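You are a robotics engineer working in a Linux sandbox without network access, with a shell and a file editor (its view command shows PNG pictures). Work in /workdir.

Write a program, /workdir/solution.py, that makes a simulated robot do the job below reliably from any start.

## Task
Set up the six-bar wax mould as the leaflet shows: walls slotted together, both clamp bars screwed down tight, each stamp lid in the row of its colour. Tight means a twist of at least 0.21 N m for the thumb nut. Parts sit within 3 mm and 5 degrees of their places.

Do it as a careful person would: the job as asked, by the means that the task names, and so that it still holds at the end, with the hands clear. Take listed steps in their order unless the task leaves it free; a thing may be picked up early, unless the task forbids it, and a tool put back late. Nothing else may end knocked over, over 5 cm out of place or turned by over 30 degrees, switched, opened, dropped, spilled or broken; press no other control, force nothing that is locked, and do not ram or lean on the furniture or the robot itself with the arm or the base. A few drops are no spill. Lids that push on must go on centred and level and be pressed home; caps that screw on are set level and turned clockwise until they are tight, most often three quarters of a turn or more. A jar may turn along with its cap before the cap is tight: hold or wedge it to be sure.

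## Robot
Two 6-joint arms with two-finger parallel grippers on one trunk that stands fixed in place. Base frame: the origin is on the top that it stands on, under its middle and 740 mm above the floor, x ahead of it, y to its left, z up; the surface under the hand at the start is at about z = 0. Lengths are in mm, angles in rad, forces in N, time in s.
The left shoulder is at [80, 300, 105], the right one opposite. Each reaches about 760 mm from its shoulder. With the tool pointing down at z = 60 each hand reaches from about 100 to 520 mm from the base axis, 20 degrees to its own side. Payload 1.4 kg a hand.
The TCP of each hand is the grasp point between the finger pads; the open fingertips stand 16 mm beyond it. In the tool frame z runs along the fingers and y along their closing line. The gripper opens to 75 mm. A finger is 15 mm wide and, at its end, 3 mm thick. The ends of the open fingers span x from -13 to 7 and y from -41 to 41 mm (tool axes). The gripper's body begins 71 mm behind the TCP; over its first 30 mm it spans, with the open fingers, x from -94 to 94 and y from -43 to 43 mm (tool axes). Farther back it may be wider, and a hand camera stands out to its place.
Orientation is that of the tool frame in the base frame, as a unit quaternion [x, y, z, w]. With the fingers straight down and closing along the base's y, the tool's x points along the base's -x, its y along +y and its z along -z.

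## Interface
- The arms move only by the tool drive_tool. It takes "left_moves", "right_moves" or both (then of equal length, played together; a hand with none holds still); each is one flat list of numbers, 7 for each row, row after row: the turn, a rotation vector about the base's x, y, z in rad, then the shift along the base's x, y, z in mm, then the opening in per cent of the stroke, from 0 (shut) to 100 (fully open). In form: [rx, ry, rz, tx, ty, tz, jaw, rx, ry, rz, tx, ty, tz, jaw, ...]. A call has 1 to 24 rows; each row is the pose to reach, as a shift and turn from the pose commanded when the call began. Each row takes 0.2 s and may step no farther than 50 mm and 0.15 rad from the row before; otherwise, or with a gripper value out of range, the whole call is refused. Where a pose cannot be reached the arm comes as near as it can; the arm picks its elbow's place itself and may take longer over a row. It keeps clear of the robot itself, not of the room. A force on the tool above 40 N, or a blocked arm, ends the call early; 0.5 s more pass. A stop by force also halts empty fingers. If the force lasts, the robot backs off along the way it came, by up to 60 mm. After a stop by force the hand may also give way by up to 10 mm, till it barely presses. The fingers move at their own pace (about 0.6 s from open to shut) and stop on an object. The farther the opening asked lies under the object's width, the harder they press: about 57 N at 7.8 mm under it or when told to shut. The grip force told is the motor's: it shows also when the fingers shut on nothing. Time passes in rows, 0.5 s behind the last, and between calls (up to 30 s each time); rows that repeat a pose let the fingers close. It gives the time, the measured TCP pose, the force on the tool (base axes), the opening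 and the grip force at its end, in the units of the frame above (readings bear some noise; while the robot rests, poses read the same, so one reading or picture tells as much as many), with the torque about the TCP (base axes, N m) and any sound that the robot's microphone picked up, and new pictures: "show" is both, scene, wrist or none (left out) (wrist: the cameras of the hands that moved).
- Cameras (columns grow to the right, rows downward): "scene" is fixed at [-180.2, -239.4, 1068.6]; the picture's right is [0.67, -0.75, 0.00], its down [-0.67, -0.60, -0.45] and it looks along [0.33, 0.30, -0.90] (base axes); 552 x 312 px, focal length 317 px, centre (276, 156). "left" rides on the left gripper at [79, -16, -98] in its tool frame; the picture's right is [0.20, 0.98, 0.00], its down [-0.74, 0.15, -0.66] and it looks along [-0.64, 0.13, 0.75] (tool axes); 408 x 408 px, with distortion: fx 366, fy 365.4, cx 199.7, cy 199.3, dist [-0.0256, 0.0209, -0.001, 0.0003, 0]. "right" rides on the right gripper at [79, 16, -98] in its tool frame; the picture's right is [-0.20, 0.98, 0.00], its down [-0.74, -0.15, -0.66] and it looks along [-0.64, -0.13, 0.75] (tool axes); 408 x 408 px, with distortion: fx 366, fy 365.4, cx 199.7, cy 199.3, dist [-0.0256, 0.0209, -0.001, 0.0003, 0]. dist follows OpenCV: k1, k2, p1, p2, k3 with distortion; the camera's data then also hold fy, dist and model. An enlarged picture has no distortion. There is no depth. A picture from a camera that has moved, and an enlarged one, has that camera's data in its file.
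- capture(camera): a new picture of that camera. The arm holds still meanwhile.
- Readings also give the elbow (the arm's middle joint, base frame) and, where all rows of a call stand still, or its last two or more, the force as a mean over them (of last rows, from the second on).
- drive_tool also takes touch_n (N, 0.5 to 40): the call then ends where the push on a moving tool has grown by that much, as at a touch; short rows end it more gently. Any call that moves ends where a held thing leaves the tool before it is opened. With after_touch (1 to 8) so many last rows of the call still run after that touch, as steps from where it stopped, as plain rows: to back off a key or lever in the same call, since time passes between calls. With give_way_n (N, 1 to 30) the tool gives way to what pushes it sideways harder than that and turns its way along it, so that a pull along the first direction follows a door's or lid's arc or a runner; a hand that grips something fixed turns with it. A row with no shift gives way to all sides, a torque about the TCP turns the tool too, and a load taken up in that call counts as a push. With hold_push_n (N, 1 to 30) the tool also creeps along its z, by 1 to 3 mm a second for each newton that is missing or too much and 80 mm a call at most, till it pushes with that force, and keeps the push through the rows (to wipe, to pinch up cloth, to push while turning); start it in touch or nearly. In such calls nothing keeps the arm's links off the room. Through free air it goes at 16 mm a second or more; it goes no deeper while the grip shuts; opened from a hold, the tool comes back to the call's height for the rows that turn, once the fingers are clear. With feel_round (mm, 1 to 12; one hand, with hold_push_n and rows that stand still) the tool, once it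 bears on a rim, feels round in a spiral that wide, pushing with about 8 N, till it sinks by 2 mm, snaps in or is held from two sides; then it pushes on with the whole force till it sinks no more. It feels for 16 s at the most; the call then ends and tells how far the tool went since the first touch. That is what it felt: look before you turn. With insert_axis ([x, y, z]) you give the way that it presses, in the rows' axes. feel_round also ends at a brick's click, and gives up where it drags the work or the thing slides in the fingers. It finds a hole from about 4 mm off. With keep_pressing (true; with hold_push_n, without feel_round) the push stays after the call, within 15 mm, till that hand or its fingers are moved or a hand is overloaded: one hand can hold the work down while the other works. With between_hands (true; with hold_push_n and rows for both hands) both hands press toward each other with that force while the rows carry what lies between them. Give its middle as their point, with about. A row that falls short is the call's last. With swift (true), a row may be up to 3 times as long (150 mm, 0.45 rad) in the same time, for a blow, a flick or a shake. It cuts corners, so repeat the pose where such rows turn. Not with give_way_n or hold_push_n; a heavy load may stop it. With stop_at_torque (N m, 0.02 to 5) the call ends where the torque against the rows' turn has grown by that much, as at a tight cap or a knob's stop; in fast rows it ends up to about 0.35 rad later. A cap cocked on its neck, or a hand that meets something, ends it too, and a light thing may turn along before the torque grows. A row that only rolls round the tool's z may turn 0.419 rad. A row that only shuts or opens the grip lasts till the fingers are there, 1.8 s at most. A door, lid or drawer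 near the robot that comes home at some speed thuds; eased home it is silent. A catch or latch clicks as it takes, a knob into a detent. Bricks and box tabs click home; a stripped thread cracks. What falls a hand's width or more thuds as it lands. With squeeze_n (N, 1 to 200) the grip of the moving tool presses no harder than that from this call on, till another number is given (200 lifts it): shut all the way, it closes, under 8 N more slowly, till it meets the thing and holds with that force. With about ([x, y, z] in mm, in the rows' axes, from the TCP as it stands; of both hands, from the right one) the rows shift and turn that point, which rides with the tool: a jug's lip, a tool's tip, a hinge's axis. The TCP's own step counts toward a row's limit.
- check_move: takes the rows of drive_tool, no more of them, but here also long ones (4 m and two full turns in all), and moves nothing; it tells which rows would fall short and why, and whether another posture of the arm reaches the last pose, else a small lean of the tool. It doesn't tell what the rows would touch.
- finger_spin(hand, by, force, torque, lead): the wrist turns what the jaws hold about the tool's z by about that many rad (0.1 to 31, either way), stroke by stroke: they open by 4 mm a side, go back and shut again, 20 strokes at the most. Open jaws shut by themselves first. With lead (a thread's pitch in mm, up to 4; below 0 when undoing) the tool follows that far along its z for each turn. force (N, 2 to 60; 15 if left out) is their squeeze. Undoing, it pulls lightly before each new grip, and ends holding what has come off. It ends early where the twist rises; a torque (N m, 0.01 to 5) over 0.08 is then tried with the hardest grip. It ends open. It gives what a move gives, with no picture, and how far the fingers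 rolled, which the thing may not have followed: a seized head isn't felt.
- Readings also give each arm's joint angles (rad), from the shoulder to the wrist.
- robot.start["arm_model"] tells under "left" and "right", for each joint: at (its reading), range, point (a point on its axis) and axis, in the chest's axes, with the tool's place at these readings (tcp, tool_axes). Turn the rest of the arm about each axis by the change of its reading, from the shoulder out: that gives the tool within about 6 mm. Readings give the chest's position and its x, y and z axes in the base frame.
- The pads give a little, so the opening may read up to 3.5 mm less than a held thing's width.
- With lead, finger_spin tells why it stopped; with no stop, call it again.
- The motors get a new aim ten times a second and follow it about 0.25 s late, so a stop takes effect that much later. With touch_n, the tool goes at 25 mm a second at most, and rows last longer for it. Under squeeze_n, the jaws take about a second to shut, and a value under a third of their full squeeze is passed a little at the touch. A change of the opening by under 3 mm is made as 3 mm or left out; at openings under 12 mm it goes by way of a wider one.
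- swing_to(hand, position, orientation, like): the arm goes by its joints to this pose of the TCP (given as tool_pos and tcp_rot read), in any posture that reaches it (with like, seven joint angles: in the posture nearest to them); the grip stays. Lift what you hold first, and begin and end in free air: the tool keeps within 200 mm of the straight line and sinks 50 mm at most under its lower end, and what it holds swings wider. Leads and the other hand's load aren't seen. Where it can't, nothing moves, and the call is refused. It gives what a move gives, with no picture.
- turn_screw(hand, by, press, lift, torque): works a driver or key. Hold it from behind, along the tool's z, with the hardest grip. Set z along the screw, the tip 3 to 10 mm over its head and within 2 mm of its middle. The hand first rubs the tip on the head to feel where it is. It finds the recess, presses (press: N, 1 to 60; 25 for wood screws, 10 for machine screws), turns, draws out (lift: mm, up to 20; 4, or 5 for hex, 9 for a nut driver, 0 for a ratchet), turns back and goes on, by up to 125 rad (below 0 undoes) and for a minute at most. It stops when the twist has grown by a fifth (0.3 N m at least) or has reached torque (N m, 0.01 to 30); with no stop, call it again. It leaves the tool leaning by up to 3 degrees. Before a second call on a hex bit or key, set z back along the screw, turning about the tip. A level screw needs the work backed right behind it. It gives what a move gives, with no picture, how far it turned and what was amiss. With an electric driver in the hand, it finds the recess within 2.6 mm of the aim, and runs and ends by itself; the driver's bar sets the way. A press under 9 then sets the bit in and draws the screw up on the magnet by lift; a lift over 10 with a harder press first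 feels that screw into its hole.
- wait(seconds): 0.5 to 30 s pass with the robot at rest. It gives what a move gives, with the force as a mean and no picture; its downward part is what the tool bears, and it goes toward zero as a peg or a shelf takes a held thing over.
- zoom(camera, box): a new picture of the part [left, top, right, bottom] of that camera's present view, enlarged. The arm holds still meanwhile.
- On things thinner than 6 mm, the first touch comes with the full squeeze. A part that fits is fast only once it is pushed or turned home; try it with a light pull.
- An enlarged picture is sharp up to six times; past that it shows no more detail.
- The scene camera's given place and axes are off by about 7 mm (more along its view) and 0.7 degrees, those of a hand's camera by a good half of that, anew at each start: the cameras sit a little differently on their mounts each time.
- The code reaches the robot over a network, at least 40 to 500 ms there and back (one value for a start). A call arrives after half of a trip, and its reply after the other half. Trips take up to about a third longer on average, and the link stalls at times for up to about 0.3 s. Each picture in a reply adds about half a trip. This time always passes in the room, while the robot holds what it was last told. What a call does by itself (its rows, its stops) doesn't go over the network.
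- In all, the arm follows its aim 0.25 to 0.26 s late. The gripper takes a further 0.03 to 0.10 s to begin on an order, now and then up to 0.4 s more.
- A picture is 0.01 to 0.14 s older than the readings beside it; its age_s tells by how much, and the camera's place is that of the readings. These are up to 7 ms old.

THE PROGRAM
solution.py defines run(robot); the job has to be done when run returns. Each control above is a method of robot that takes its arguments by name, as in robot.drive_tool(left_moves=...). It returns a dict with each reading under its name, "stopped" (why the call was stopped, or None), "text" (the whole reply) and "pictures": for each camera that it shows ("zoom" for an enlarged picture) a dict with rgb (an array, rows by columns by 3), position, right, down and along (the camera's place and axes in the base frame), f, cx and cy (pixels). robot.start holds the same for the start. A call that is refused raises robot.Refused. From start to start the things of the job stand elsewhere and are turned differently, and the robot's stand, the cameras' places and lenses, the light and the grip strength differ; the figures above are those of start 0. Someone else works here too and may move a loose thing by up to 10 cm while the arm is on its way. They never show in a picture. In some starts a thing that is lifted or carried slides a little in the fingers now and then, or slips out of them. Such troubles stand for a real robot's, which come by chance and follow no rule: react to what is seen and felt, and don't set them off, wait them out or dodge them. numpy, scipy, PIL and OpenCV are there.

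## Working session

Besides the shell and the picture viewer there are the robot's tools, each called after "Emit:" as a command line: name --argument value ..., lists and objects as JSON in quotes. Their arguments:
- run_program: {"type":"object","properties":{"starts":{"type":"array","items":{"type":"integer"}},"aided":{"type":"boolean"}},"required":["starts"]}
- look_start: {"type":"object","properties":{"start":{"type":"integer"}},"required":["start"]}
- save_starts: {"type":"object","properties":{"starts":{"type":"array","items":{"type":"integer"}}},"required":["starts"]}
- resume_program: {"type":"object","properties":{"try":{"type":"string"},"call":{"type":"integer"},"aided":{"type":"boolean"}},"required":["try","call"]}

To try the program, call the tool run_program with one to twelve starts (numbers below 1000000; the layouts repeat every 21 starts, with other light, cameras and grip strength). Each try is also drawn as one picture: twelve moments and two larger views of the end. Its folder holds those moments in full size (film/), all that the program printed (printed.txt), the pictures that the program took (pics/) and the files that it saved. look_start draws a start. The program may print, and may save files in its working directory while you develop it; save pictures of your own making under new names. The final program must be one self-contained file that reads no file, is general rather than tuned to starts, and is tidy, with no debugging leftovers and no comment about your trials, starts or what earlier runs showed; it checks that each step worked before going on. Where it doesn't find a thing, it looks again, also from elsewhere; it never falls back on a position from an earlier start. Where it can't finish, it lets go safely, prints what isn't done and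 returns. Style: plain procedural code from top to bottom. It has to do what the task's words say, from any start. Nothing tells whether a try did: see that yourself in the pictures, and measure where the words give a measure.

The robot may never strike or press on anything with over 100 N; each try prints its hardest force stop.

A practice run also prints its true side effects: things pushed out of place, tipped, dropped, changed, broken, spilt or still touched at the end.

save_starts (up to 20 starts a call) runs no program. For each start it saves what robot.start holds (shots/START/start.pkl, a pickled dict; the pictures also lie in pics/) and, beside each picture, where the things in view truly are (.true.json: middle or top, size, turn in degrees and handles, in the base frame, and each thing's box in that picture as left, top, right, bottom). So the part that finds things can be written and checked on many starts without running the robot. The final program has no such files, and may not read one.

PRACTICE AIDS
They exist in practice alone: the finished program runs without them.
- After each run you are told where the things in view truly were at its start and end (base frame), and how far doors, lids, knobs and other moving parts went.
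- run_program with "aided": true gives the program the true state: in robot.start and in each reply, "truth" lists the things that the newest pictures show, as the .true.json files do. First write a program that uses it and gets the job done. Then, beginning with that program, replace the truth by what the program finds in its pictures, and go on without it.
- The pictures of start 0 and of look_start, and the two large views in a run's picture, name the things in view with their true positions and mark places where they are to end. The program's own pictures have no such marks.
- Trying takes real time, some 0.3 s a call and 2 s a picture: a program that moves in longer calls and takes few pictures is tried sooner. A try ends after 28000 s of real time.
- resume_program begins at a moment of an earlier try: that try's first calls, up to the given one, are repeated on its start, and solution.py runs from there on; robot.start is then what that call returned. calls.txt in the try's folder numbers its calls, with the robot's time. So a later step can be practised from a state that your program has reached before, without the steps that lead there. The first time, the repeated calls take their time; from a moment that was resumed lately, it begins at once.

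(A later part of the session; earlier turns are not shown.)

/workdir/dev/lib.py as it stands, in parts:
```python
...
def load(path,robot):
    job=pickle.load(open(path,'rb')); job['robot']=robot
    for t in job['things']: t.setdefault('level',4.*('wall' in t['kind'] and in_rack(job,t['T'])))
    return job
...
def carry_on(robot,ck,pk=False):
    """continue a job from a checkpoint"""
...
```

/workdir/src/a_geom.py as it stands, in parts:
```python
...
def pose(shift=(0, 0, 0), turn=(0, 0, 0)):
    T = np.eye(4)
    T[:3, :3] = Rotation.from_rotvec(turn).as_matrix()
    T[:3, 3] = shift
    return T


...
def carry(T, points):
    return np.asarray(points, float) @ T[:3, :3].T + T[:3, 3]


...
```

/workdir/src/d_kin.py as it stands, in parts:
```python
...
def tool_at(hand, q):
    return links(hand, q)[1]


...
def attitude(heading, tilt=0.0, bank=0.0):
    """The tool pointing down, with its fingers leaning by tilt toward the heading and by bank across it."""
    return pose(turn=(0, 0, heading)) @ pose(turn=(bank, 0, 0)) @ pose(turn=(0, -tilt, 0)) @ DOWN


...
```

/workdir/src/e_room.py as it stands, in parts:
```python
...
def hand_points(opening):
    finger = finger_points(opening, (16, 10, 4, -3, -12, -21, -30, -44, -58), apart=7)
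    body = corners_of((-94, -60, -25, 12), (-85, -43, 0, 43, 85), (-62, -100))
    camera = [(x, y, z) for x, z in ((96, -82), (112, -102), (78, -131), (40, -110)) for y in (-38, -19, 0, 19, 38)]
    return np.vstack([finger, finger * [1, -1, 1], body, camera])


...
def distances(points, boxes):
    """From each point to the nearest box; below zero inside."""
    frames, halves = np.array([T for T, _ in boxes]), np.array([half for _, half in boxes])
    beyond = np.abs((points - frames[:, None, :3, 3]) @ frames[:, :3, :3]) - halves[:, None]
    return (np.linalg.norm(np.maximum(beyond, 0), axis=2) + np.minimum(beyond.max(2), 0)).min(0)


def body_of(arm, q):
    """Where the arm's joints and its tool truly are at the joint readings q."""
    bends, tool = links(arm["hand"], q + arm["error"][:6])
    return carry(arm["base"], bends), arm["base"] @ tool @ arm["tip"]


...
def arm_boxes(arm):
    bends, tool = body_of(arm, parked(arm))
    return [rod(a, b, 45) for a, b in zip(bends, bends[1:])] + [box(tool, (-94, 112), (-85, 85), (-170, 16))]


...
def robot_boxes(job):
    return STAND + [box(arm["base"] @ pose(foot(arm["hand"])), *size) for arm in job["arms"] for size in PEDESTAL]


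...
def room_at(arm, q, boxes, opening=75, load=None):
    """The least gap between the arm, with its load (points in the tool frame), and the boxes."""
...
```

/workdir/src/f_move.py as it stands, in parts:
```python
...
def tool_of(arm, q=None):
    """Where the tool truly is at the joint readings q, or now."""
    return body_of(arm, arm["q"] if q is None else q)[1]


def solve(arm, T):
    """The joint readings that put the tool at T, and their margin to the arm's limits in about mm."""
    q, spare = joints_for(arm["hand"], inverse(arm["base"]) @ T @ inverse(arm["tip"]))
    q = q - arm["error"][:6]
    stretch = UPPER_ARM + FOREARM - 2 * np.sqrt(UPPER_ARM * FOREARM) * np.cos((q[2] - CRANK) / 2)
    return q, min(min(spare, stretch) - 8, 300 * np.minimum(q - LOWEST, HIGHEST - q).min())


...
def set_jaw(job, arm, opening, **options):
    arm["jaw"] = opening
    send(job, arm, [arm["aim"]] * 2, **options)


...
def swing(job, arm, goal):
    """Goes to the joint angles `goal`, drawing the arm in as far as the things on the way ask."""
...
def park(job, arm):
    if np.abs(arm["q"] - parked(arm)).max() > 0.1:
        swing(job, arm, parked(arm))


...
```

Emit:
resume_program --try "031_start11" --call 452

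```text
start 11: the program ran to its end; ended at 790 s after 2 calls; force stops 0; side effects: none; picture: runs/032_start11/film.png
truly, at the start (base frame, mm): long mould wall middle [376.0, 212.0, 21.0], turned 0.0 degrees; long mould wall middle [376.0, 248.0, 21.0], turned 0.0 degrees; long mould wall middle [376.0, 284.0, 21.0], turned 0.0 degrees; short mould wall middle [346.0, 503.0, 14.0], turned -144.0 degrees; short mould wall middle [376.0, 356.0, 18.0], turned 0.0 degrees; short mould wall middle [376.0, 392.0, 18.0], turned 0.0 degrees; short mould wall middle [376.0, 428.0, 18.0], turned 0.0 degrees; clamp bar middle [109.0, 67.0, 6.0], turned -98.0 degrees; clamp bar middle [221.0, -10.0, 6.0], turned -103.0 degrees; stamp lid middle [498.0, -257.0, 16.0], turned -98.0 degrees; stamp lid middle [244.0, -432.0, 16.0], turned 156.0 degrees; stamp lid middle [486.0, -500.0, 16.0], turned -20.0 degrees; stamp lid middle [254.0, -243.0, 16.0], turned 14.0 degrees; stamp lid middle [407.0, -236.0, 16.0], turned -82.0 degrees; stamp lid middle [368.0, -369.0, 16.0], turned -42.0 degrees; thumb nut middle [116.0, -184.0, 9.0], turned 134.0 degrees
truly, at the end (base frame, mm): long mould wall middle [464.0, 0.0, 27.0], turned -90.0 degrees; long mould wall middle [338.0, 0.0, 27.0], turned -90.0 degrees; long mould wall middle [401.0, 0.0, 27.0], turned -90.0 degrees; short mould wall middle [401.0, 135.0, 30.0], turned 180.0 degrees; short mould wall middle [401.0, -44.0, 30.0], turned 0.0 degrees; short mould wall middle [401.0, 46.0, 30.0], turned 0.0 degrees; short mould wall middle [402.0, -135.0, 30.0], turned 0.0 degrees; clamp bar middle [323.0, -1.0, 44.0], turned -90.0 degrees; clamp bar middle [479.0, 0.0, 44.0], turned -90.0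 degrees; stamp lid middle [498.0, -257.0, 16.0], turned -98.0 degrees; stamp lid middle [244.0, -432.0, 16.0], turned 156.0 degrees; stamp lid middle [486.0, -500.0, 16.0], turned -20.0 degrees; stamp lid middle [254.0, -243.0, 16.0], turned 14.0 degrees; stamp lid middle [407.0, -236.0, 16.0], turned -82.0 degrees; stamp lid middle [368.0, -369.0, 16.0], turned -42.0 degrees; thumb nut middle [116.0, -184.0, 9.0], turned 134.0 degrees
[-1.44  0.49  1.44  0.66 -0.11 -0.16] [-1.1  -0.11  1.5   1.3  -0.    0.01] [ 109.19 -173.71   70.74] 23.311789708932274 39.36731140471505
left hand would fall short: row 1, 2, 3 (row 1: the arm would meet the robot's body; short by 6.0 mm and 0.0 rad; no clear posture reaches the last pose from here; it does with the tool turned by [0.035, 0.454, -0.279] rad about the base axes)
time_s: 790.4
left_tool_pos: [109.8, -180.2, 73.4]
left_tcp_rot: [0.7, 0.66, -0.202, 0.183]
left_wrist_force: [0.1, 2.0, 1.1]
left_moment: [-0.01, 0.01, -0.05]
left_opening: 40.0
left_grasp_force: 0.0
left_joint angles: [1.443, 0.499, 0.0, 1.454, 0.648, 1.463, -0.157]
left_elbow: [78.2, 154.9, 336.9 ... , 0.832, -0.119, 0.19]
right_wrist_force: [1.2, -0.6, 0.2]
right_moment: [-0.06, 0.0, -0.02]
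right_opening: 75.0
right_grasp_force: 0.1
right_joint angles: [-1.101, -0.113, 0.0, 1.503, 1.3, 1.573, -0.007]
right_elbow: [56.0, -291.0, 367.3]
left joints allow a turn about the tool's z of: [1.92, -2.269]
chest position: [0.1, 0.1, 104.8]
chest axes: [[1.0, 0.0, 0.0], [0.0, 1.0, 0.0], [0.0, 0.0, 1.0]] dict_keys(['stopped', 'text', 'time_s', 'left_tool_pos', 'left_tcp_rot', 'left_wrist_force', 'left_moment', 'left_opening', 'left_grasp_force', 'left_joint angles', 'left_elbow', 'left hand out of reach, approached as far as the arm can', 'right_tool_pos', 'right_tcp_rot', 'right_wrist_force', 'right_moment', 'right_opening', 'right_grasp_force', 'right_joint angles', 'right_elbow', "left joints allow a turn about the tool's z of", 'chest position', 'chest axes', 'pictures'])
```

```bash
cd /workdir; cat > solution.py <<'E'
import sys; sys.path.insert(0,'/workdir/dev')
from lib import *
def run(robot):
    job,steps=carry_on(robot,'024_start11/ck_443.pkl'); robot=job['robot']
    L,R=job['arms']; park(job,R)
    q0=np.array([-0.5,0.2,1.3,1.3,0,0]); swing(job,L,q0); set_jaw(job,L,35)
    rnd=np.random.default_rng(0); out=[]; S=tool_at('left',L['aim'])
    groups={'stand':robot_boxes(job)[1:3],'own':robot_boxes(job)[3:5],'ped':robot_boxes(job)[5:7],'arm':arm_boxes(R)}
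    while len(out)<450:
        T=pose((rnd.uniform(-150,300),rnd.uniform(-330,560),rnd.uniform(12,110)))@attitude(rnd.uniform(-np.pi,np.pi),rnd.uniform(-20,40)*DEG)
        q,sp=solve(L,T)
        if sp<5: continue
        rooms={k:room_at(L,q,b,35) for k,b in groups.items()}; m=min(rooms.values())
        if not -5<m<75: continue
        qm=q+(TUCKED-q)*[0,1,1,1,.5,0]*0.7; path=list(np.linspace(L['q'],qm,7)[1:])+list(np.linspace(qm,q,9)[1:])
        rows=[]
        for p in path: g=gap(S,tool_at('left',p)); rows+=[*g[3:],*g[:3],46.]
        try: t=robot.check_move(left_moves=[float(x) for x in rows])['text']
        except robot.Refused as e: t='REF '+str(e)
        out.append((q,rooms,t))
    pickle.dump((out,{k:v for k,v in job.items() if k!='robot'}),open('cm.pkl','wb'))
E
```

```text
(no output)
```

Emit:
resume_program --try "024_start11" --call 443

```text
start 11: the program ran to its end; ended at 843 s after 454 calls; force stops 0; side effects: none; picture: runs/033_start11/film.png
truly, at the start (base frame, mm): long mould wall middle [376.0, 212.0, 21.0], turned 0.0 degrees; long mould wall middle [376.0, 248.0, 21.0], turned 0.0 degrees; long mould wall middle [376.0, 284.0, 21.0], turned 0.0 degrees; short mould wall middle [346.0, 503.0, 14.0], turned -144.0 degrees; short mould wall middle [376.0, 356.0, 18.0], turned 0.0 degrees; short mould wall middle [376.0, 392.0, 18.0], turned 0.0 degrees; short mould wall middle [376.0, 428.0, 18.0], turned 0.0 degrees; clamp bar middle [109.0, 67.0, 6.0], turned -98.0 degrees; clamp bar middle [221.0, -10.0, 6.0], turned -103.0 degrees; stamp lid middle [498.0, -257.0, 16.0], turned -98.0 degrees; stamp lid middle [244.0, -432.0, 16.0], turned 156.0 degrees; stamp lid middle [486.0, -500.0, 16.0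], turned -20.0 degrees; stamp lid middle [254.0, -243.0, 16.0], turned 14.0 degrees; stamp lid middle [407.0, -236.0, 16.0], turned -82.0 degrees; stamp lid middle [368.0, -369.0, 16.0], turned -42.0 degrees; thumb nut middle [116.0, -184.0, 9.0], turned 134.0 degrees
truly, at the end (base frame, mm): long mould wall middle [464.0, 0.0, 27.0], turned -90.0 degrees; long mould wall middle [338.0, 0.0, 27.0], turned -90.0 degrees; long mould wall middle [401.0, 0.0, 27.0], turned -90.0 degrees; short mould wall middle [401.0, 135.0, 30.0], turned 180.0 degrees; short mould wall middle [401.0, -44.0, 30.0], turned 0.0 degrees; short mould wall middle [401.0, 46.0, 30.0], turned 0.0 degrees; short mould wall middle [402.0, -135.0, 30.0], turned 0.0 degrees; clamp bar middle [323.0, -1.0, 44.0], turned -90.0 degrees; clamp bar middle [479.0, 0.0, 44.0], turned -90.0 degrees; stamp lid middle [498.0, -257.0, 16.0], turned -98.0 degrees; stamp lid middle [244.0, -432.0, 16.0], turned 156.0 degrees; stamp lid middle [486.0, -500.0, 16.0], turned -20.0 degrees; stamp lid middle [254.0, -243.0, 16.0], turned 14.0 degrees; stamp lid middle [407.0, -236.0, 16.0], turned -82.0 degrees; stamp lid middle [368.0, -369.0, 16.0], turned -42.0 degrees; thumb nut middle [116.0, -184.0, 9.0], turned 134.0 degrees
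```

```bash
cd /workdir; cat > tmp/t45.py <<'E'
import sys; sys.path.insert(0,'/workdir/dev')
from lib import *
import re,collections
out,job=pickle.load(open('runs/033_start11/cm.pkl','rb'))
print(collections.Counter(re.sub(r'[-\d.,]+ ?','',t)[:130] for _,_,t in out).most_common(8))
for k in ('stand','own','ped','arm'):
    rows=[(r[k],'14' in t.split('(')[0] and 'no clear' in t) for q,r,t in out if min(r,key=r.get)==k]
    print(k,'bad',sorted(round(a) for a,b in rows if b)[-25:],'\n   ok',sorted(round(a) for a,b in rows if not b)[:25],len(rows))
E
python3 tmp/t45.py
```

```text
[('every row is in reach', 378), ("left hand would fall short: row (row : the arm would meet the robot's body; short by mm and rad; another posture of the arm reache", 40), ('left hand would fall short: row (row : joint at its end (is at the shoulder); short by mm and rad; another posture of the arm reac', 28), ("left hand would fall short: row (row : the arm would meet the robot's body; short by mm and rad; no clear posture reaches the last", 4)]
stand bad [-4, -1, 3] 
   ok [-5, -4, -4, -4, -4, -4, -4, -3, -3, -3, -3, -2, -2, -2, -2, -2, -2, -2, -2, -1, -1, -1, -1, -1, -1] 357
own bad [] 
   ok [-5, -4, -1, 0, 0, 2, 4, 4, 5, 5, 5, 7, 7, 9, 9, 11, 11, 12, 14, 14, 15, 16, 17, 19, 20] 66
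ped bad [-3] 
   ok [-3, -2, 3, 3, 4, 7, 9, 9, 11, 13, 16, 19, 23, 26, 27, 30, 37, 60, 70, 74, 75] 22
arm bad [] 
   ok [-1, 9, 25, 26, 73] 5
```

```bash
cd /workdir; cat > tmp/t45.py <<'E'
import sys; sys.path.insert(0,'/workdir/dev')
from lib import *
import re,collections
out,job=pickle.load(open('runs/033_start11/cm.pkl','rb')); L,R=job['arms']
groups={'stand':robot_boxes(job)[1:3],'own':robot_boxes(job)[3:5],'ped':robot_boxes(job)[5:7],'arm':arm_boxes(R)}
def rooms(q):
    bends,tool=body_of(L,q); P=carry(tool,hand_points(35))
    spine = np.vstack([np.linspace(bends[1], bends[2], 7), np.linspace(bends[3], carry(tool, (-OFFSET, 0, -110)), 3)])
    r={k:min(distances(P,b).min(),distances(spine,b).min()-45) for k,b in groups.items()}
    r['upper']=room_at(L,q,[box(np.eye(4),(5000,5001),(0,1),(0,1))],35); return r
D=[(q,rooms(q),t) for q,_,t in out]
for k in ('stand','own','ped','arm','upper'):
    rows=[(r[k],'body' in t) for q,r,t in D if min(r,key=r.get)==k and 'joint at' not in t]
    print(k,'bad',sorted(round(a) for a,b in rows if b)[-30:],'\n   ok',sorted(round(a) for a,b in rows if not b)[:30],len(rows))
for q,r,t in D:
    if 'body' in t and min(r.values())>12: print(q,tool_of(L,q)[:3,3].round(),{k:round(v) for k,v in r.items()},t[27:].split('(')[0],re.findall(r'short by \S+',t))
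print([ (q.round(2),t[27:150]) for q,r,t in D if 'joint at' in t][:4])
E
python3 tmp/t45.py
```

```text
stand bad [-4, -4, -4, -2, -1, -1, -1, 0, 0, 1, 2, 2, 4, 4, 4, 4, 6, 9, 9, 10, 15, 18, 19, 21, 25, 27, 28, 30, 36, 38] 
   ok [-4, -4, -3, -3, -3, -3, -2, -2, -2, -1, -1, 0, 2, 3, 3, 3, 4, 4, 4, 5, 5, 6, 7, 7, 7, 8, 8, 9, 9, 9] 124
own bad [9] 
   ok [-5, -4, -1, 0, 0, 2, 4, 4, 5, 5, 5, 7, 7, 9, 11, 11, 12, 14, 14, 15, 16, 17, 19, 20, 20, 22, 24, 24, 24, 25] 66
ped bad [-3] 
   ok [-3, -2, 3, 3, 4, 7, 9, 9, 11, 13, 16, 19, 23, 26, 27, 30, 37, 60, 70, 74, 75] 22
arm bad [] 
   ok [-1, 9, 25, 26, 73] 5
upper bad [0, 2, 2, 3, 5, 8, 8, 9, 10, 10, 12] 
   ok [-4, -4, -2, -2, -2, -2, -1, -1, -1, -1, 0, 0, 0, 1, 1, 1, 1, 1, 1, 2, 3, 3, 4, 4, 4, 4, 4, 5, 7, 7] 233
[-2.39 -0.14  2.39  0.85 -0.64 -1.52] [-144.  207.   22.] {'stand': 25, 'own': 55, 'ped': 286, 'arm': 361, 'upper': 54}  row 4, 5, 6, 7, 8, 9, 10, 11, 12, 13, 14  ['short by 52.0']
[-2.33 -0.26  2.15  1.24  0.19  1.83] [-97. 161.  89.] {'stand': 15, 'own': 47, 'ped': 302, 'arm': 322, 'upper': 54}  row 5, 6, 7, 8, 9, 10, 11, 12, 13, 14  ['short by 97.0']
[-2.22 -0.22  2.37  0.91  0.25  1.4 ] [-70. 141.  29.] {'stand': 21, 'own': 46, 'ped': 269, 'arm': 314, 'upper': 47}  row 5, 6, 7, 8, 9, 10, 11, 12, 13, 14  ['short by 70.0']
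[-2.4   0.25  1.73  1.39  0.03 -0.  ] [-111.  143.   90.] {'stand': 30, 'own': 94, 'ped': 289, 'arm': 316, 'upper': 43}  row 4, 5, 6, 7, 8, 9, 10, 11, 12, 13, 14  ['short by 11.0']
[-2.26 -0.31  2.22  0.78 -0.32 -0.59] [-130.  123.   94.] {'stand': 18, 'own': 65, 'ped': 296, 'arm': 322, 'upper': 56}  row 5, 6, 7, 8, 9, 10, 11, 12, 13, 14  ['short by 82.0']
[-2.36  0.25  1.98  1.06  0.03 -0.05] [-102.  135.   23.] {'stand': 19, 'own': 67, 'ped': 259, 'arm': 311, 'upper': 51}  row 4, 5, 6, 7, 8, 9, 10, 11, 12, 13, 14  ['short by 5.0']
[-2.26 -0.08  2.22  0.94  0.06  1.19] [-113.  149.   38.] {'stand': 27, 'own': 72, 'ped': 296, 'arm': 342, 'upper': 72}  row 5, 6, 7, 8, 9, 10, 11, 12, 13, 14  ['short by 96.0']
[-2.4  -0.09  2.02  1.41 -0.53 -1.95] [-133.  197.   98.] {'stand': 36, 'own': 66, 'ped': 299, 'arm': 340, 'upper': 65}  row 4, 5, 6, 7, 8, 9, 10, 11, 12, 13, 14  ['short by 43.0']
[-2.29 -0.29  2.15  1.05 -0.55 -1.17] [-135.  164.  107.] {'stand': 38, 'own': 63, 'ped': 296, 'arm': 338, 'upper': 75}  row 4, 5, 6, 7, 8, 9, 10, 11, 12, 13, 14  ['short by 19.0']
[-2.31 -0.3   2.3   0.97 -0.43 -1.2 ] [-111.  170.   64.] {'stand': 28, 'own': 42, 'ped': 288, 'arm': 342, 'upper': 50}  row 4, 5, 6, 7, 8, 9, 10, 11, 12, 13, 14  ['short by 23.0']
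[]
```

```bash
cd /workdir; wc -l src/*.py dev/*.py; cat src/a_geom.py src/d_kin.py src/e_room.py
```

```text
   84 src/a_geom.py
  178 src/b_fit.py
  148 src/c_models.py
   68 src/d_kin.py
  125 src/e_room.py
  197 src/f_move.py
   95 src/g_sight.py
  126 src/h_spot.py
  163 src/i_survey.py
  106 src/j_plan.py
  128 src/k_pick.py
  180 src/l_place.py
  100 src/m_main.py
   54 dev/base.py
  161 dev/lib.py
   15 dev/rec.py
 1928 total
"""Sets up the six-bar wax mould: walls, clamp bars, thumb nuts, stamp lids.

Every part is found by fitting a model of its edges to the pictures. A held part and the mould
are fitted in the same picture of the hand's camera, and the hand is moved by their difference.
Lengths are in mm; a pose is a 4 x 4 matrix in the base frame.
"""
from functools import cache
from itertools import islice, product

import cv2
import numpy as np
from scipy.ndimage import gaussian_filter1d
from scipy.optimize import linear_sum_assignment
from scipy.spatial import ConvexHull
from scipy.spatial.transform import Rotation

DEG = np.pi / 180
UP = np.array([0.0, 0.0, 1.0])


# ---------------------------------------------------------------- poses

def pose(shift=(0, 0, 0), turn=(0, 0, 0)):
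    T = np.eye(4)
    T[:3, :3] = Rotation.from_rotvec(turn).as_matrix()
    T[:3, 3] = shift
    return T


def flat(x, y, z=0.0, yaw=0.0):
    return pose((x, y, z), (0, 0, yaw))


def inverse(T):
    S = np.eye(4)
    S[:3, :3] = T[:3, :3].T
    S[:3, 3] = -T[:3, :3].T @ T[:3, 3]
    return S


def carry(T, points):
    return np.asarray(points, float) @ T[:3, :3].T + T[:3, 3]


def nudge(T, twist):
    """Shifts T and turns it about its own origin, both in base axes."""
    S = pose(T[:3, 3] + twist[:3], twist[3:])
    S[:3, :3] = S[:3, :3] @ T[:3, :3]
    return S


def gap(A, B):
    """The twist that takes A to B."""
    turn = Rotation.from_matrix(B[:3, :3] @ A[:3, :3].T).as_rotvec()
    return np.concatenate([B[:3, 3] - A[:3, 3], turn])


def raised(T, height):
    return pose((0, 0, height)) @ T


def yaw_of(T):
    return np.arctan2(T[1, 0], T[0, 0])


def levelled(T, z):
    return flat(T[0, 3], T[1, 3], z, yaw_of(T))


def lean_of(T):
    return np.arccos(np.clip(T[2, 2], -1, 1))


def wrap(angle, period=2 * np.pi):
    return (angle + period / 2) % period - period / 2


def doubt(T, about, shift, turn):
    """The twists of T that one sigma of shift (mm) and turn (degrees) of the frame `about` give."""
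    axes = about[:3, :3]
    turns = axes * (np.asarray(turn, float) * DEG)
    swing = np.cross(turns.T, T[:3, 3] - about[:3, 3]).T
    return np.block([[axes * np.asarray(shift, float), swing], [np.zeros((3, 3)), turns]])



# ---------------------------------------------------------------- the arms' geometry

HANDS = ("left", "right")
SIDE = {"left": 1.0, "right": -1.0}
UPPER_ARM, FOREARM, CRANK, WRIST, OFFSET, HAND = 264.0, 252.24, 0.2402, 74.0, 44.0, 166.3
LOWEST = np.array([-2.5, -1.45, 0.10, -1.46, -1.45, -1.98])
HIGHEST = np.array([2.5, 2.0, 2.95, 1.46, 1.45, 1.98])
TUCKED = np.array([0.0, -0.1, 1.5, 1.3, 0.0, 0.0])
DOWN = np.diag([-1.0, 1.0, -1.0, 1.0])


def foot(hand):
    return np.array([60.0, 300.0 * SIDE[hand], 105.0])


def links(hand, q):
    """Shoulder, elbow and the two wrist points, and the tool's pose, at these joint angles."""
    out, across = np.array([np.cos(q[0]), np.sin(q[0]), 0]), np.array([-np.sin(q[0]), np.cos(q[0]), 0])
    slope, lean = np.pi / 2 + CRANK - q[1] - q[2], np.pi - q[1] - q[2] - q[3]
    shoulder = foot(hand) + 20 * out
    elbow = shoulder + UPPER_ARM * (np.sin(q[1]) * out + np.cos(q[1]) * UP)
    wrist = elbow + FOREARM * (np.cos(slope) * out + np.sin(slope) * UP)
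    down, ahead = np.sin(lean) * out - np.cos(lean) * UP, np.cos(lean) * out + np.sin(lean) * UP
    knuckle = wrist + WRIST * down
    z = np.cos(q[4]) * down + np.sin(q[4]) * across
    aside = np.cos(q[4]) * across - np.sin(q[4]) * down
    x = -np.cos(q[5]) * ahead - np.sin(q[5]) * aside
    T = np.eye(4)
    T[:3] = np.array([x, np.cos(q[5]) * aside - np.sin(q[5]) * ahead, z, knuckle + OFFSET * x + HAND * z]).T
    return np.array([shoulder, elbow, wrist, knuckle]), T


def tool_at(hand, q):
    return links(hand, q)[1]


def joints_for(hand, T):
    """The joint angles for a tool pose, and the length by which the arm could stretch farther."""
    x, z = T[:3, 0], T[:3, 2]
    knuckle = T[:3, 3] - OFFSET * x - HAND * z - foot(hand)
    swing = np.arctan2(knuckle[1], knuckle[0])
    out, across = np.array([np.cos(swing), np.sin(swing), 0]), np.array([-np.sin(swing), np.cos(swing), 0])
    lean, side = np.arctan2(z @ out, -z[2]), np.arcsin(np.clip(z @ across, -1, 1))
    far, high = knuckle @ out - WRIST * np.sin(lean) - 20, knuckle[2] + WRIST * np.cos(lean)
    span = np.hypot(far, high)
    rise = np.arctan2(high, far) + np.arccos(np.clip((UPPER_ARM ** 2 + span ** 2 - FOREARM ** 2) / (2 * UPPER_ARM * span), -1, 1))
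    slope = np.arctan2(high - UPPER_ARM * np.sin(rise), far - UPPER_ARM * np.cos(rise))
    down, ahead = np.sin(lean) * out - np.cos(lean) * UP, np.cos(lean) * out + np.sin(lean) * UP
    roll = np.arctan2(-x @ (np.cos(side) * across - np.sin(side) * down), -x @ ahead)
    q = np.array([swing, np.pi / 2 - rise, CRANK + rise - slope, np.pi / 2 - CRANK + slope - lean, side, roll])
    return q, UPPER_ARM + FOREARM - span


def joints_read(hand, angles):
    s = SIDE[hand]
    return np.array([-s * angles[0], angles[1], angles[3], angles[4], s * (angles[5] - np.pi / 2), s * angles[6]])


def attitude(heading, tilt=0.0, bank=0.0):
    """The tool pointing down, with its fingers leaning by tilt toward the heading and by bank across it."""
    return pose(turn=(0, 0, heading)) @ pose(turn=(bank, 0, 0)) @ pose(turn=(0, -tilt, 0)) @ DOWN


def jacobian(hand, q):
    T = tool_at(hand, q)
    return np.column_stack([gap(T, tool_at(hand, q + step)) / 1e-5 for step in np.eye(6) * 1e-5])


# ---------------------------------------------------------------- shapes, for keeping clear

FINGER_Z = np.array([-58.0, -30.0, -12.4, 16.0])
FINGER_FAR, FINGER_NEAR = np.array([-67.0, -44.0, -29.5, -7.0]), np.array([11.0, 8.0, 7.2, 6.3])
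FINGER_BACK = np.array([28.0, 14.0, 7.3, 2.9])


def finger_outline():
    """What the hand's camera shows of the fully open fingers."""
    line = np.array([(-50.4, 39.4, -38), (-7.3, 37.5, 14.6), (5.7, 37.5, 15.9), (6.35, 40.3, 15.9),
                     (7.15, 44.8, -12.35), (7.9, 51.4, -30)])
    return join([edge(a * flip, b * flip, -UP, -UP) for flip in ([1, 1, 1], [1, -1, 1]) for a, b in zip(line, line[1:])])


def finger_points(opening, heights, grown=0.0, apart=100.0):
    points = []
    for z in heights:
        far, near, back = (np.interp(z, FINGER_Z, side) for side in (FINGER_FAR, FINGER_NEAR, FINGER_BACK))
        for x in np.linspace(far - grown, near + grown, 2 + int((near - far) / apart)):
            points += [(x, opening / 2 - grown, z), (x, opening / 2 + back + grown, z)]
    return np.array(points)


@cache
def hand_screen(opening):
    """What the hand hides from its own camera."""
    pieces = [solid(finger_points(opening, heights, 1.2) * [1, side, 1])
              for side in (1, -1) for heights in ((17.2, -12.4), (-12, -30), (-29.6, -58))]
    return join(pieces + [block((-94, 14), (-60, 60), (-110, -57))])


@cache
def hand_points(opening):
    finger = finger_points(opening, (16, 10, 4, -3, -12, -21, -30, -44, -58), apart=7)
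    body = corners_of((-94, -60, -25, 12), (-85, -43, 0, 43, 85), (-62, -100))
    camera = [(x, y, z) for x, z in ((96, -82), (112, -102), (78, -131), (40, -110)) for y in (-38, -19, 0, 19, 38)]
    return np.vstack([finger, finger * [1, -1, 1], body, camera])


def box(T, xs, ys, zs):
    low, high = np.array([xs, ys, zs], float).T
    return T @ pose((low + high) / 2), (high - low) / 2


def rod(start, end, radius):
    way = np.subtract(end, start)
    turn = Rotation.align_vectors([way], [UP])[0].as_rotvec()
    return box(pose(start, turn), (-radius, radius), (-radius, radius), (-radius / 2, np.linalg.norm(way) + radius / 2))


BOXES = {
    "plate": [((-109.5, 109.5), (-164.7, 164.7), (0, PLATE_TOP))] + [((x - 4, x + 4), (-4, 4), (0, STUD_TOP)) for x in STUDS],
    "rack": [((-186, 138), (188, 446), (0, 9))],
    "leaflet": [((0, 130), (-208, 208), (0, 306))],
    "room": [((400, 900), (-2000, 2000), (0, 2000)), ((-2000, 2000), (740, 1200), (0, 2000))],
    "long wall": [((-151, 151), (-4, 4), (0, 34))],
    "short wall": [((-89, 89), (-4, 4), (0, 22)), ((-67.4, 67.4), (-4, 4), (0, 28))],
    "bar": [((-147, 147), (-10, 10), (0, 12))],
    "nut": [((-12, 12), (-12, 12), (0, 17))],
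    "lid": [((-43.5, 43.5), (-30, 30), (0, 10)), ((-9, 9), (-9, 9), (0, 32))],
}
STAND = [box(np.eye(4), (-2000, 2000), (-2000, 2000), (-500, 0)), box(np.eye(4), (-55, 45), (-50, 50), (0, 90)),
         rod((0, 0, 85), (-158, 0, 548), 32)]
PEDESTAL = [((-52, 52), (-52, 52), (-105, 60)), ((-38, 38), (-102, 102), (-105, -95))]


@cache
def part_points(kind):
    sides = [[np.linspace(a, b, 2 + int((b - a) / 25)) for a, b in size] for size in BOXES[kind]]
    return np.vstack([corners_of(*side) for side in sides])


def distances(points, boxes):
    """From each point to the nearest box; below zero inside."""
    frames, halves = np.array([T for T, _ in boxes]), np.array([half for _, half in boxes])
    beyond = np.abs((points - frames[:, None, :3, 3]) @ frames[:, :3, :3]) - halves[:, None]
    return (np.linalg.norm(np.maximum(beyond, 0), axis=2) + np.minimum(beyond.max(2), 0)).min(0)


def body_of(arm, q):
    """Where the arm's joints and its tool truly are at the joint readings q."""
    bends, tool = links(arm["hand"], q + arm["error"][:6])
    return carry(arm["base"], bends), arm["base"] @ tool @ arm["tip"]


def other_arm(job, arm):
    return job["arms"][1 - HANDS.index(arm["hand"])]


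def parked(arm):
    return TUCKED + [1.1 * SIDE[arm["hand"]], 0, 0, 0, 0, 0]


def arm_boxes(arm):
    bends, tool = body_of(arm, parked(arm))
    return [rod(a, b, 45) for a, b in zip(bends, bends[1:])] + [box(tool, (-94, 112), (-85, 85), (-170, 16))]


def boxes_of(things):
    return [box(thing["T"], *size) for thing in things for size in BOXES[thing["kind"]]]


def robot_boxes(job):
    return STAND + [box(arm["base"] @ pose(foot(arm["hand"])), *size) for arm in job["arms"] for size in PEDESTAL]


def obstacles(job, arm, leave_out=None):
    """All that this arm must keep clear of while the other one is parked."""
    things = [thing for thing in job["things"] if thing is not leave_out and thing is not arm["held"]]
    return robot_boxes(job) + boxes_of(things + job["fixtures"]) + arm_boxes(other_arm(job, arm))


def room_at(arm, q, boxes, opening=75, load=None):
    """The least gap between the arm, with its load (points in the tool frame), and the boxes."""
    bends, tool = body_of(arm, q)
    points = hand_points(round(opening))
    points = carry(tool, points if load is None else np.vstack([points, load]))
    spine = np.vstack([np.linspace(bends[1], bends[2], 7), np.linspace(bends[3], carry(tool, (-OFFSET, 0, -110)), 3)])
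    upper = bends[1] - bends[0]
    along = np.clip((points - bends[0]) @ upper / UPPER_ARM ** 2, 0, 1)
    own = np.linalg.norm(points - bends[0] - np.outer(along, upper), axis=1).min() - 55
    gaps = distances(np.vstack([points, spine]), boxes)
    return min(gaps[:len(points)].min(), gaps[len(points):].min() - 45, own)
```

```bash
cd /workdir; cat src/f_move.py src/g_sight.py
```

```text
# ---------------------------------------------------------------- moving an arm

STIFFNESS = np.array([65, 65, 70, 8, 8, 8]) * 1000.0


def new_arm(robot, hand):
    q = joints_read(hand, robot.start[hand + "_joint angles"])
    mount = inverse(tool_at(hand, q)) @ given_pose(robot.start["pictures"][hand])
    arm = {"hand": hand, "q": q, "aim": q, "jaw": 75.0, "opening": 75.0, "held": None, "grip": None, "mount": mount}
    set_error(arm, np.zeros(18))
    return arm


def set_error(arm, error):
    """How the arm differs from its readings: at its six joints, at its foot and at its tool."""
    arm["error"] = error
    arm["base"] = pose(foot(arm["hand"])) @ pose(error[6:9], error[9:12]) @ pose(-foot(arm["hand"]))
    arm["tip"] = pose(error[12:15], error[15:18])


def tool_of(arm, q=None):
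    """Where the tool truly is at the joint readings q, or now."""
    return body_of(arm, arm["q"] if q is None else q)[1]


def solve(arm, T):
    """The joint readings that put the tool at T, and their margin to the arm's limits in about mm."""
    q, spare = joints_for(arm["hand"], inverse(arm["base"]) @ T @ inverse(arm["tip"]))
    q = q - arm["error"][:6]
    stretch = UPPER_ARM + FOREARM - 2 * np.sqrt(UPPER_ARM * FOREARM) * np.cos((q[2] - CRANK) / 2)
    return q, min(min(spare, stretch) - 8, 300 * np.minimum(q - LOWEST, HIGHEST - q).min())


def play_of(arm, q):
    """How far the command must lead each joint before friction lets it move."""
    reach = np.linalg.norm((links(arm["hand"], q)[0][3] - foot(arm["hand"]))[:2])
    return np.array([4.0, 0.036 * reach, 7.0, 4.5, 5.8, 6.0]) / 1000


def note(job, reply):
    for arm in job["arms"]:
        arm["q"] = joints_read(arm["hand"], reply[arm["hand"] + "_joint angles"])
        arm["opening"] = reply[arm["hand"] + "_opening"]
    return reply


def stride(arm, a, b):
    """The size of the step between two sets of joint angles, in mm; a turn counts at the rate that rows allow."""
    step = gap(tool_at(arm["hand"], a), tool_at(arm["hand"], b))
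    return max(np.linalg.norm(step[:3]), 330 * np.linalg.norm(step[3:]))


def send(job, arm, aims, **options):
    """Sends joint aims as rows. Returns why they were stopped, or None."""
    aims = [q for a, b in zip([arm["aim"], *aims], aims) for q in np.linspace(a, b, 2 + int(stride(arm, a, b) / 46))[1:]]
    for first in range(0, len(aims), 24):
        start, rows = tool_at(arm["hand"], arm["aim"]), []
        for aim in aims[first:first + 24]:
            step = gap(start, tool_at(arm["hand"], aim))
            rows += [*step[3:], *step[:3], arm["jaw"] / 0.75]
        moves = {arm["hand"] + "_moves": [float(number) for number in rows]}
        reply = note(job, job["robot"].drive_tool(**moves, show="none", **options))
        arm["aim"] = arm["q"] if reply["stopped"] else aim
        if reply["stopped"]:
            return reply["stopped"]
    return None


def paced(arm, path, pace):
    """Rows along a path of joint angles, at most `pace` mm apart and slower toward its ends."""
    fine = np.vstack([np.linspace(a, b, 2 + int(np.abs(b - a).max() / 0.1))[:-1] for a, b in zip(path, path[1:])] + [path[-1]])
    along = np.cumsum([0] + [stride(arm, a, b) + 1e-6 for a, b in zip(fine, fine[1:])])
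    share = np.linspace(0, 1, 2 + int(1.3 * along[-1] / pace))[1:]
    share -= 0.3 * np.sin(2 * np.pi * share) / (2 * np.pi)
    return np.column_stack([np.interp(share * along[-1], along, column) for column in fine.T])


def led(arm, path, lead):
    """Aims for these joint angles, each joint led by its play in the way that it turns."""
    last, aims = arm["q"], []
    for q in path:
        play = play_of(arm, q)
        lead = np.clip(lead + 6 * (q - last), -play, play)
        aims.append(q + lead)
        last = q
    return np.array(aims)


def follow(job, arm, path, pace, **options):
    """Moves through free air along joint angles."""
    aims = led(arm, paced(arm, [arm["q"]] + list(path), pace), arm["aim"] - arm["q"])
    stopped = send(job, arm, [*aims, aims[-1]], **options)
    if not stopped:
        arm["aim"] = arm["q"] + aims[-1] - path[-1]
    return stopped


def bear(job, arm, steps, at=(0, 0, 0), **options):
    """Takes the held part through (pose, force) steps; the soft joints are bent so that its point `at` bears that force."""
    path, bends = [], []
    for T, force in steps:
        tool = T @ inverse(arm["grip"])
        path.append(solve(arm, tool)[0])
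        wrench = np.concatenate([force, np.cross(carry(T, at) - tool[:3, 3], force)])
        bends.append(wrench @ jacobian(arm["hand"], path[-1]) / STIFFNESS)
    return send(job, arm, led(arm, path, arm["aim"] - arm["q"]) + bends, **options)


def between(steps, counts):
    """Even rows from one (pose, force) step to the next."""
    return [(nudge(A, gap(A, B) * share), np.add(f, np.subtract(g, f) * share))
            for (A, f), (B, g), count in zip(steps, steps[1:], counts) for share in np.arange(1, count + 1) / count]


def relax(job, arm):
    send(job, arm, [arm["q"]] * 2)


def glide(job, arm, T, pace=15, **options):
    """Moves the tool in a straight line."""
    start = tool_of(arm)
    step = gap(start, T)
    return follow(job, arm, [solve(arm, nudge(start, step * share))[0] for share in (0.25, 0.5, 0.75, 1)], pace, **options)


def trim(job, arm, T, allowed):
    """One small step toward T, by those joints that gain more than their stick and slip loses."""
    effect = jacobian(arm["hand"], arm["q"]) / np.asarray(allowed)[:, None]
    miss = gap(tool_of(arm), T) / allowed
    jolt = (effect ** 2).sum(0) * np.array([2.3, 3.8, 4.0, 3.0, 2.3, 2.7]) ** 2 / 1e6
    options = []
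    for used in np.array(list(product((0.0, 1.0), repeat=6))[1:]):
        step = np.linalg.lstsq(effect * used, miss, rcond=None)[0] * used
        options.append((((effect @ step - miss) ** 2).sum() + jolt @ used, step))
    step = min(options, key=lambda option: option[0])[1]
    play = play_of(arm, arm["q"])
    lead = np.where(step != 0, np.sign(step) * play, np.clip(arm["aim"] - arm["q"], -play / 2, play / 2))
    before = arm["q"]
    send(job, arm, [before + step + lead] * 2)
    arm["aim"] = np.where(np.abs(arm["q"] - before) > 0.003, arm["q"] + lead, arm["aim"])


def settle(job, arm, T, allowed, tries=5):
    """Trims till the tool is at T within what is allowed (three shifts, three turns)."""
    for _ in range(tries):
        miss = gap(tool_of(arm), T)
        if (np.abs(miss) < allowed).all():
            return True
        if np.linalg.norm(miss[:3]) > 12 or np.linalg.norm(miss[3:]) > 3 * DEG:
            glide(job, arm, T)
        else:
            trim(job, arm, T, allowed)
    return bool((np.abs(gap(tool_of(arm), T)) < allowed).all())


def within(side, height, tilt, yaw):
    return np.array([side, side, height, tilt * DEG, tilt * DEG, yaw * DEG])


def set_jaw(job, arm, opening, **options):
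    arm["jaw"] = opening
    send(job, arm, [arm["aim"]] * 2, **options)


def load_of(arm):
    return None if arm["held"] is None else carry(arm["grip"], part_points(arm["held"]["kind"]))


def swing(job, arm, goal):
    """Goes to the joint angles `goal`, drawing the arm in as far as the things on the way ask."""
    boxes, load = obstacles(job, arm), load_of(arm)
    best = None
    for draws in sorted(product((0, 0.3, 0.6, 1), repeat=2), key=sum):
        path = [arm["q"]] + [q + draw * (TUCKED - q) * [0, 1, 1, 1, 0.5, 0] for q, draw in zip((arm["q"], goal), draws)] + [goal]
        stations = np.vstack([arm["q"], paced(arm, path, 35)])
        rooms = np.array([room_at(arm, q, boxes, arm["opening"], load) for q in stations])
        index = np.arange(len(rooms))
        wanted = np.minimum(np.minimum(rooms[0] - 3 + 4 * index, rooms[-1] - 3 + 4 * index[::-1]), 30)
        lack = (wanted - rooms).max()
        if best is None or lack < best[0]:
            best = lack, path
        if lack <= 0:
            break
    stopped = follow(job, arm, best[1][1:], 40 if arm["held"] is None else 28)
    return not stopped and np.abs(arm["q"] - goal).max() < 0.1


def park(job, arm):
    if np.abs(arm["q"] - parked(arm)).max() > 0.1:
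        swing(job, arm, parked(arm))


def travel(job, arm, goal):
    park(job, other_arm(job, arm))
    return swing(job, arm, goal)


# ---------------------------------------------------------------- looking, and learning the arms' errors

ARM_DOUBT = np.array([0.5 * DEG] * 3 + [2.5 * DEG] * 3 + [10, 10, 6] + [0.6 * DEG] * 3 + [1, 1, 2] + [0.4 * DEG] * 3)
FINGERS = finger_outline()


def hang(view):
    """Puts the view's camera and hand where the arm's errors, as now known, say that they were."""
    view["tool"] = tool_of(view["arm"], view["q"])
    view["T"] = view["tool"] @ view["arm"]["mount"]
    view["blind"] = [(hand_screen(view["opening"]), view["tool"])]
    return view


def look(job, arm):
    note(job, job["robot"].wait(seconds=0.5))
    view = make_view(job["robot"].capture(camera=arm["hand"])["pictures"][arm["hand"]], None)
    view.update(arm=arm, q=arm["q"], opening=round(arm["opening"]))
    return hang(view)


def closer(job, view, points):
    """An enlarged picture round these points, from where `view` was taken."""
    pixels = np.clip(project(view, points), 0, view["size"])
    side = np.clip(np.ptp(pixels, axis=0).max() + 24, 90, view["size"].min())
    corner = np.clip((pixels.min(0) + pixels.max(0) - side) / 2, 0, view["size"] - side)
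    box = [int(number) for number in (*corner, *(corner + side))]
    picture = job["robot"].zoom(camera=view["arm"]["hand"], box=box)["pictures"]["zoom"]
    return dict(make_view(picture, view["T"]), blind=view["blind"])


def find_mount(job, arm):
    """Places the camera on the hand by where it shows the open fingers."""
    picture = job["robot"].capture(camera=arm["hand"])["pictures"][arm["hand"]]
    found = fit([make_view(picture, arm["mount"])], FINGERS, np.eye(4), doubt(np.eye(4), arm["mount"], [4] * 3, [0.25] * 3))
    if found["met"] > 0.88:
        arm["mount"] = inverse(found["T"]) @ arm["mount"]
    return found["met"] > 0.88


def believe(job, errors, scatter):
    """Takes these as the plate's place (x, y, yaw) and the two arms' errors, and their covariance."""
    job["errors"], job["scatter"] = errors, (scatter + scatter.T) / 2
    job["plate"] = flat(*errors[:2], 0, errors[2])
    for arm, error in zip(job["arms"], errors[3:].reshape(2, -1)):
        set_error(arm, error)


def plate_seen(view, errors):
    """Where the plate would seem to be in this view, if the errors were these."""
    arm = dict(view["arm"])
    set_error(arm, errors[3:].reshape(2, -1)[HANDS.index(arm["hand"])])
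    return view["tool"] @ inverse(tool_of(arm, view["q"])) @ flat(errors[0], errors[1], 0, errors[2])


def sight_mould(job, view, others=()):
    """Fits the mould in the view and takes one Kalman step. Returns where the mould seems to be, or None."""
    errors, plate = job["errors"], job["plate"]
    scatter = job["scatter"] + np.diag(np.concatenate([np.zeros(3), ARM_DOUBT, ARM_DOUBT]) / 100) ** 2
    effect = np.column_stack([gap(plate, plate_seen(view, errors + step)) / 1e-5 for step in np.eye(len(errors)) * 1e-5])
    stray = doubt(plate, view["tool"], [1.0] * 3, [0.25] * 3)
    found = fit([view], job["mould"], plate, np.hstack([effect @ np.linalg.cholesky(scatter), stray]), others)
    if found["met"] < 0.7 or found["count"] < 100:
        return None
    gain = scatter @ effect.T @ np.linalg.inv(effect @ scatter @ effect.T + stray @ stray.T + 4 * found["cov"])
    believe(job, errors + gain @ gap(plate, found["T"]), scatter - gain @ effect @ scatter)
    seen = inverse(view["T"]) @ found["T"]
    return hang(view)["T"] @ seen


def viewpoints(job, arm, target, distances, steepest=90):
    """Free joint angles from which the camera shows the target between the fingers, steep views first."""
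    options = []
    for distance, slope, bearing, roll in product(distances, (90, 75, 60, 45), range(0, 360, 30), range(-120, 121, 30)):
        if slope <= steepest and (slope < 90 or roll == 0):
            camera = pose(target) @ attitude(bearing * DEG, (90 - slope) * DEG) @ pose(turn=(0, 0, (90 + roll) * DEG))
            camera = camera @ pose((0, 0, -distance), (-0.15, 0, 0))
            q, spare = solve(arm, camera @ inverse(arm["mount"]))
            if spare > 0:
                cost = (90 - slope) / 25 + abs(distance - distances[0]) / 50 + 0.3 * np.abs(q - arm["q"]).sum()
                options.append((cost, q))
    boxes = obstacles(job, arm)
    for _, q in sorted(options, key=lambda option: option[0]):
        if room_at(arm, q, boxes, arm["opening"], load_of(arm)) > 45:
            yield q


def view_of(job, arm, target, distances=(380, 330, 280, 470)):
    """Goes to where the camera shows the target, and looks. None if there is no such place."""
    for q in islice(viewpoints(job, arm, target, distances), 2):
        if travel(job, arm, q):
            return look(job, arm)
    return None
```

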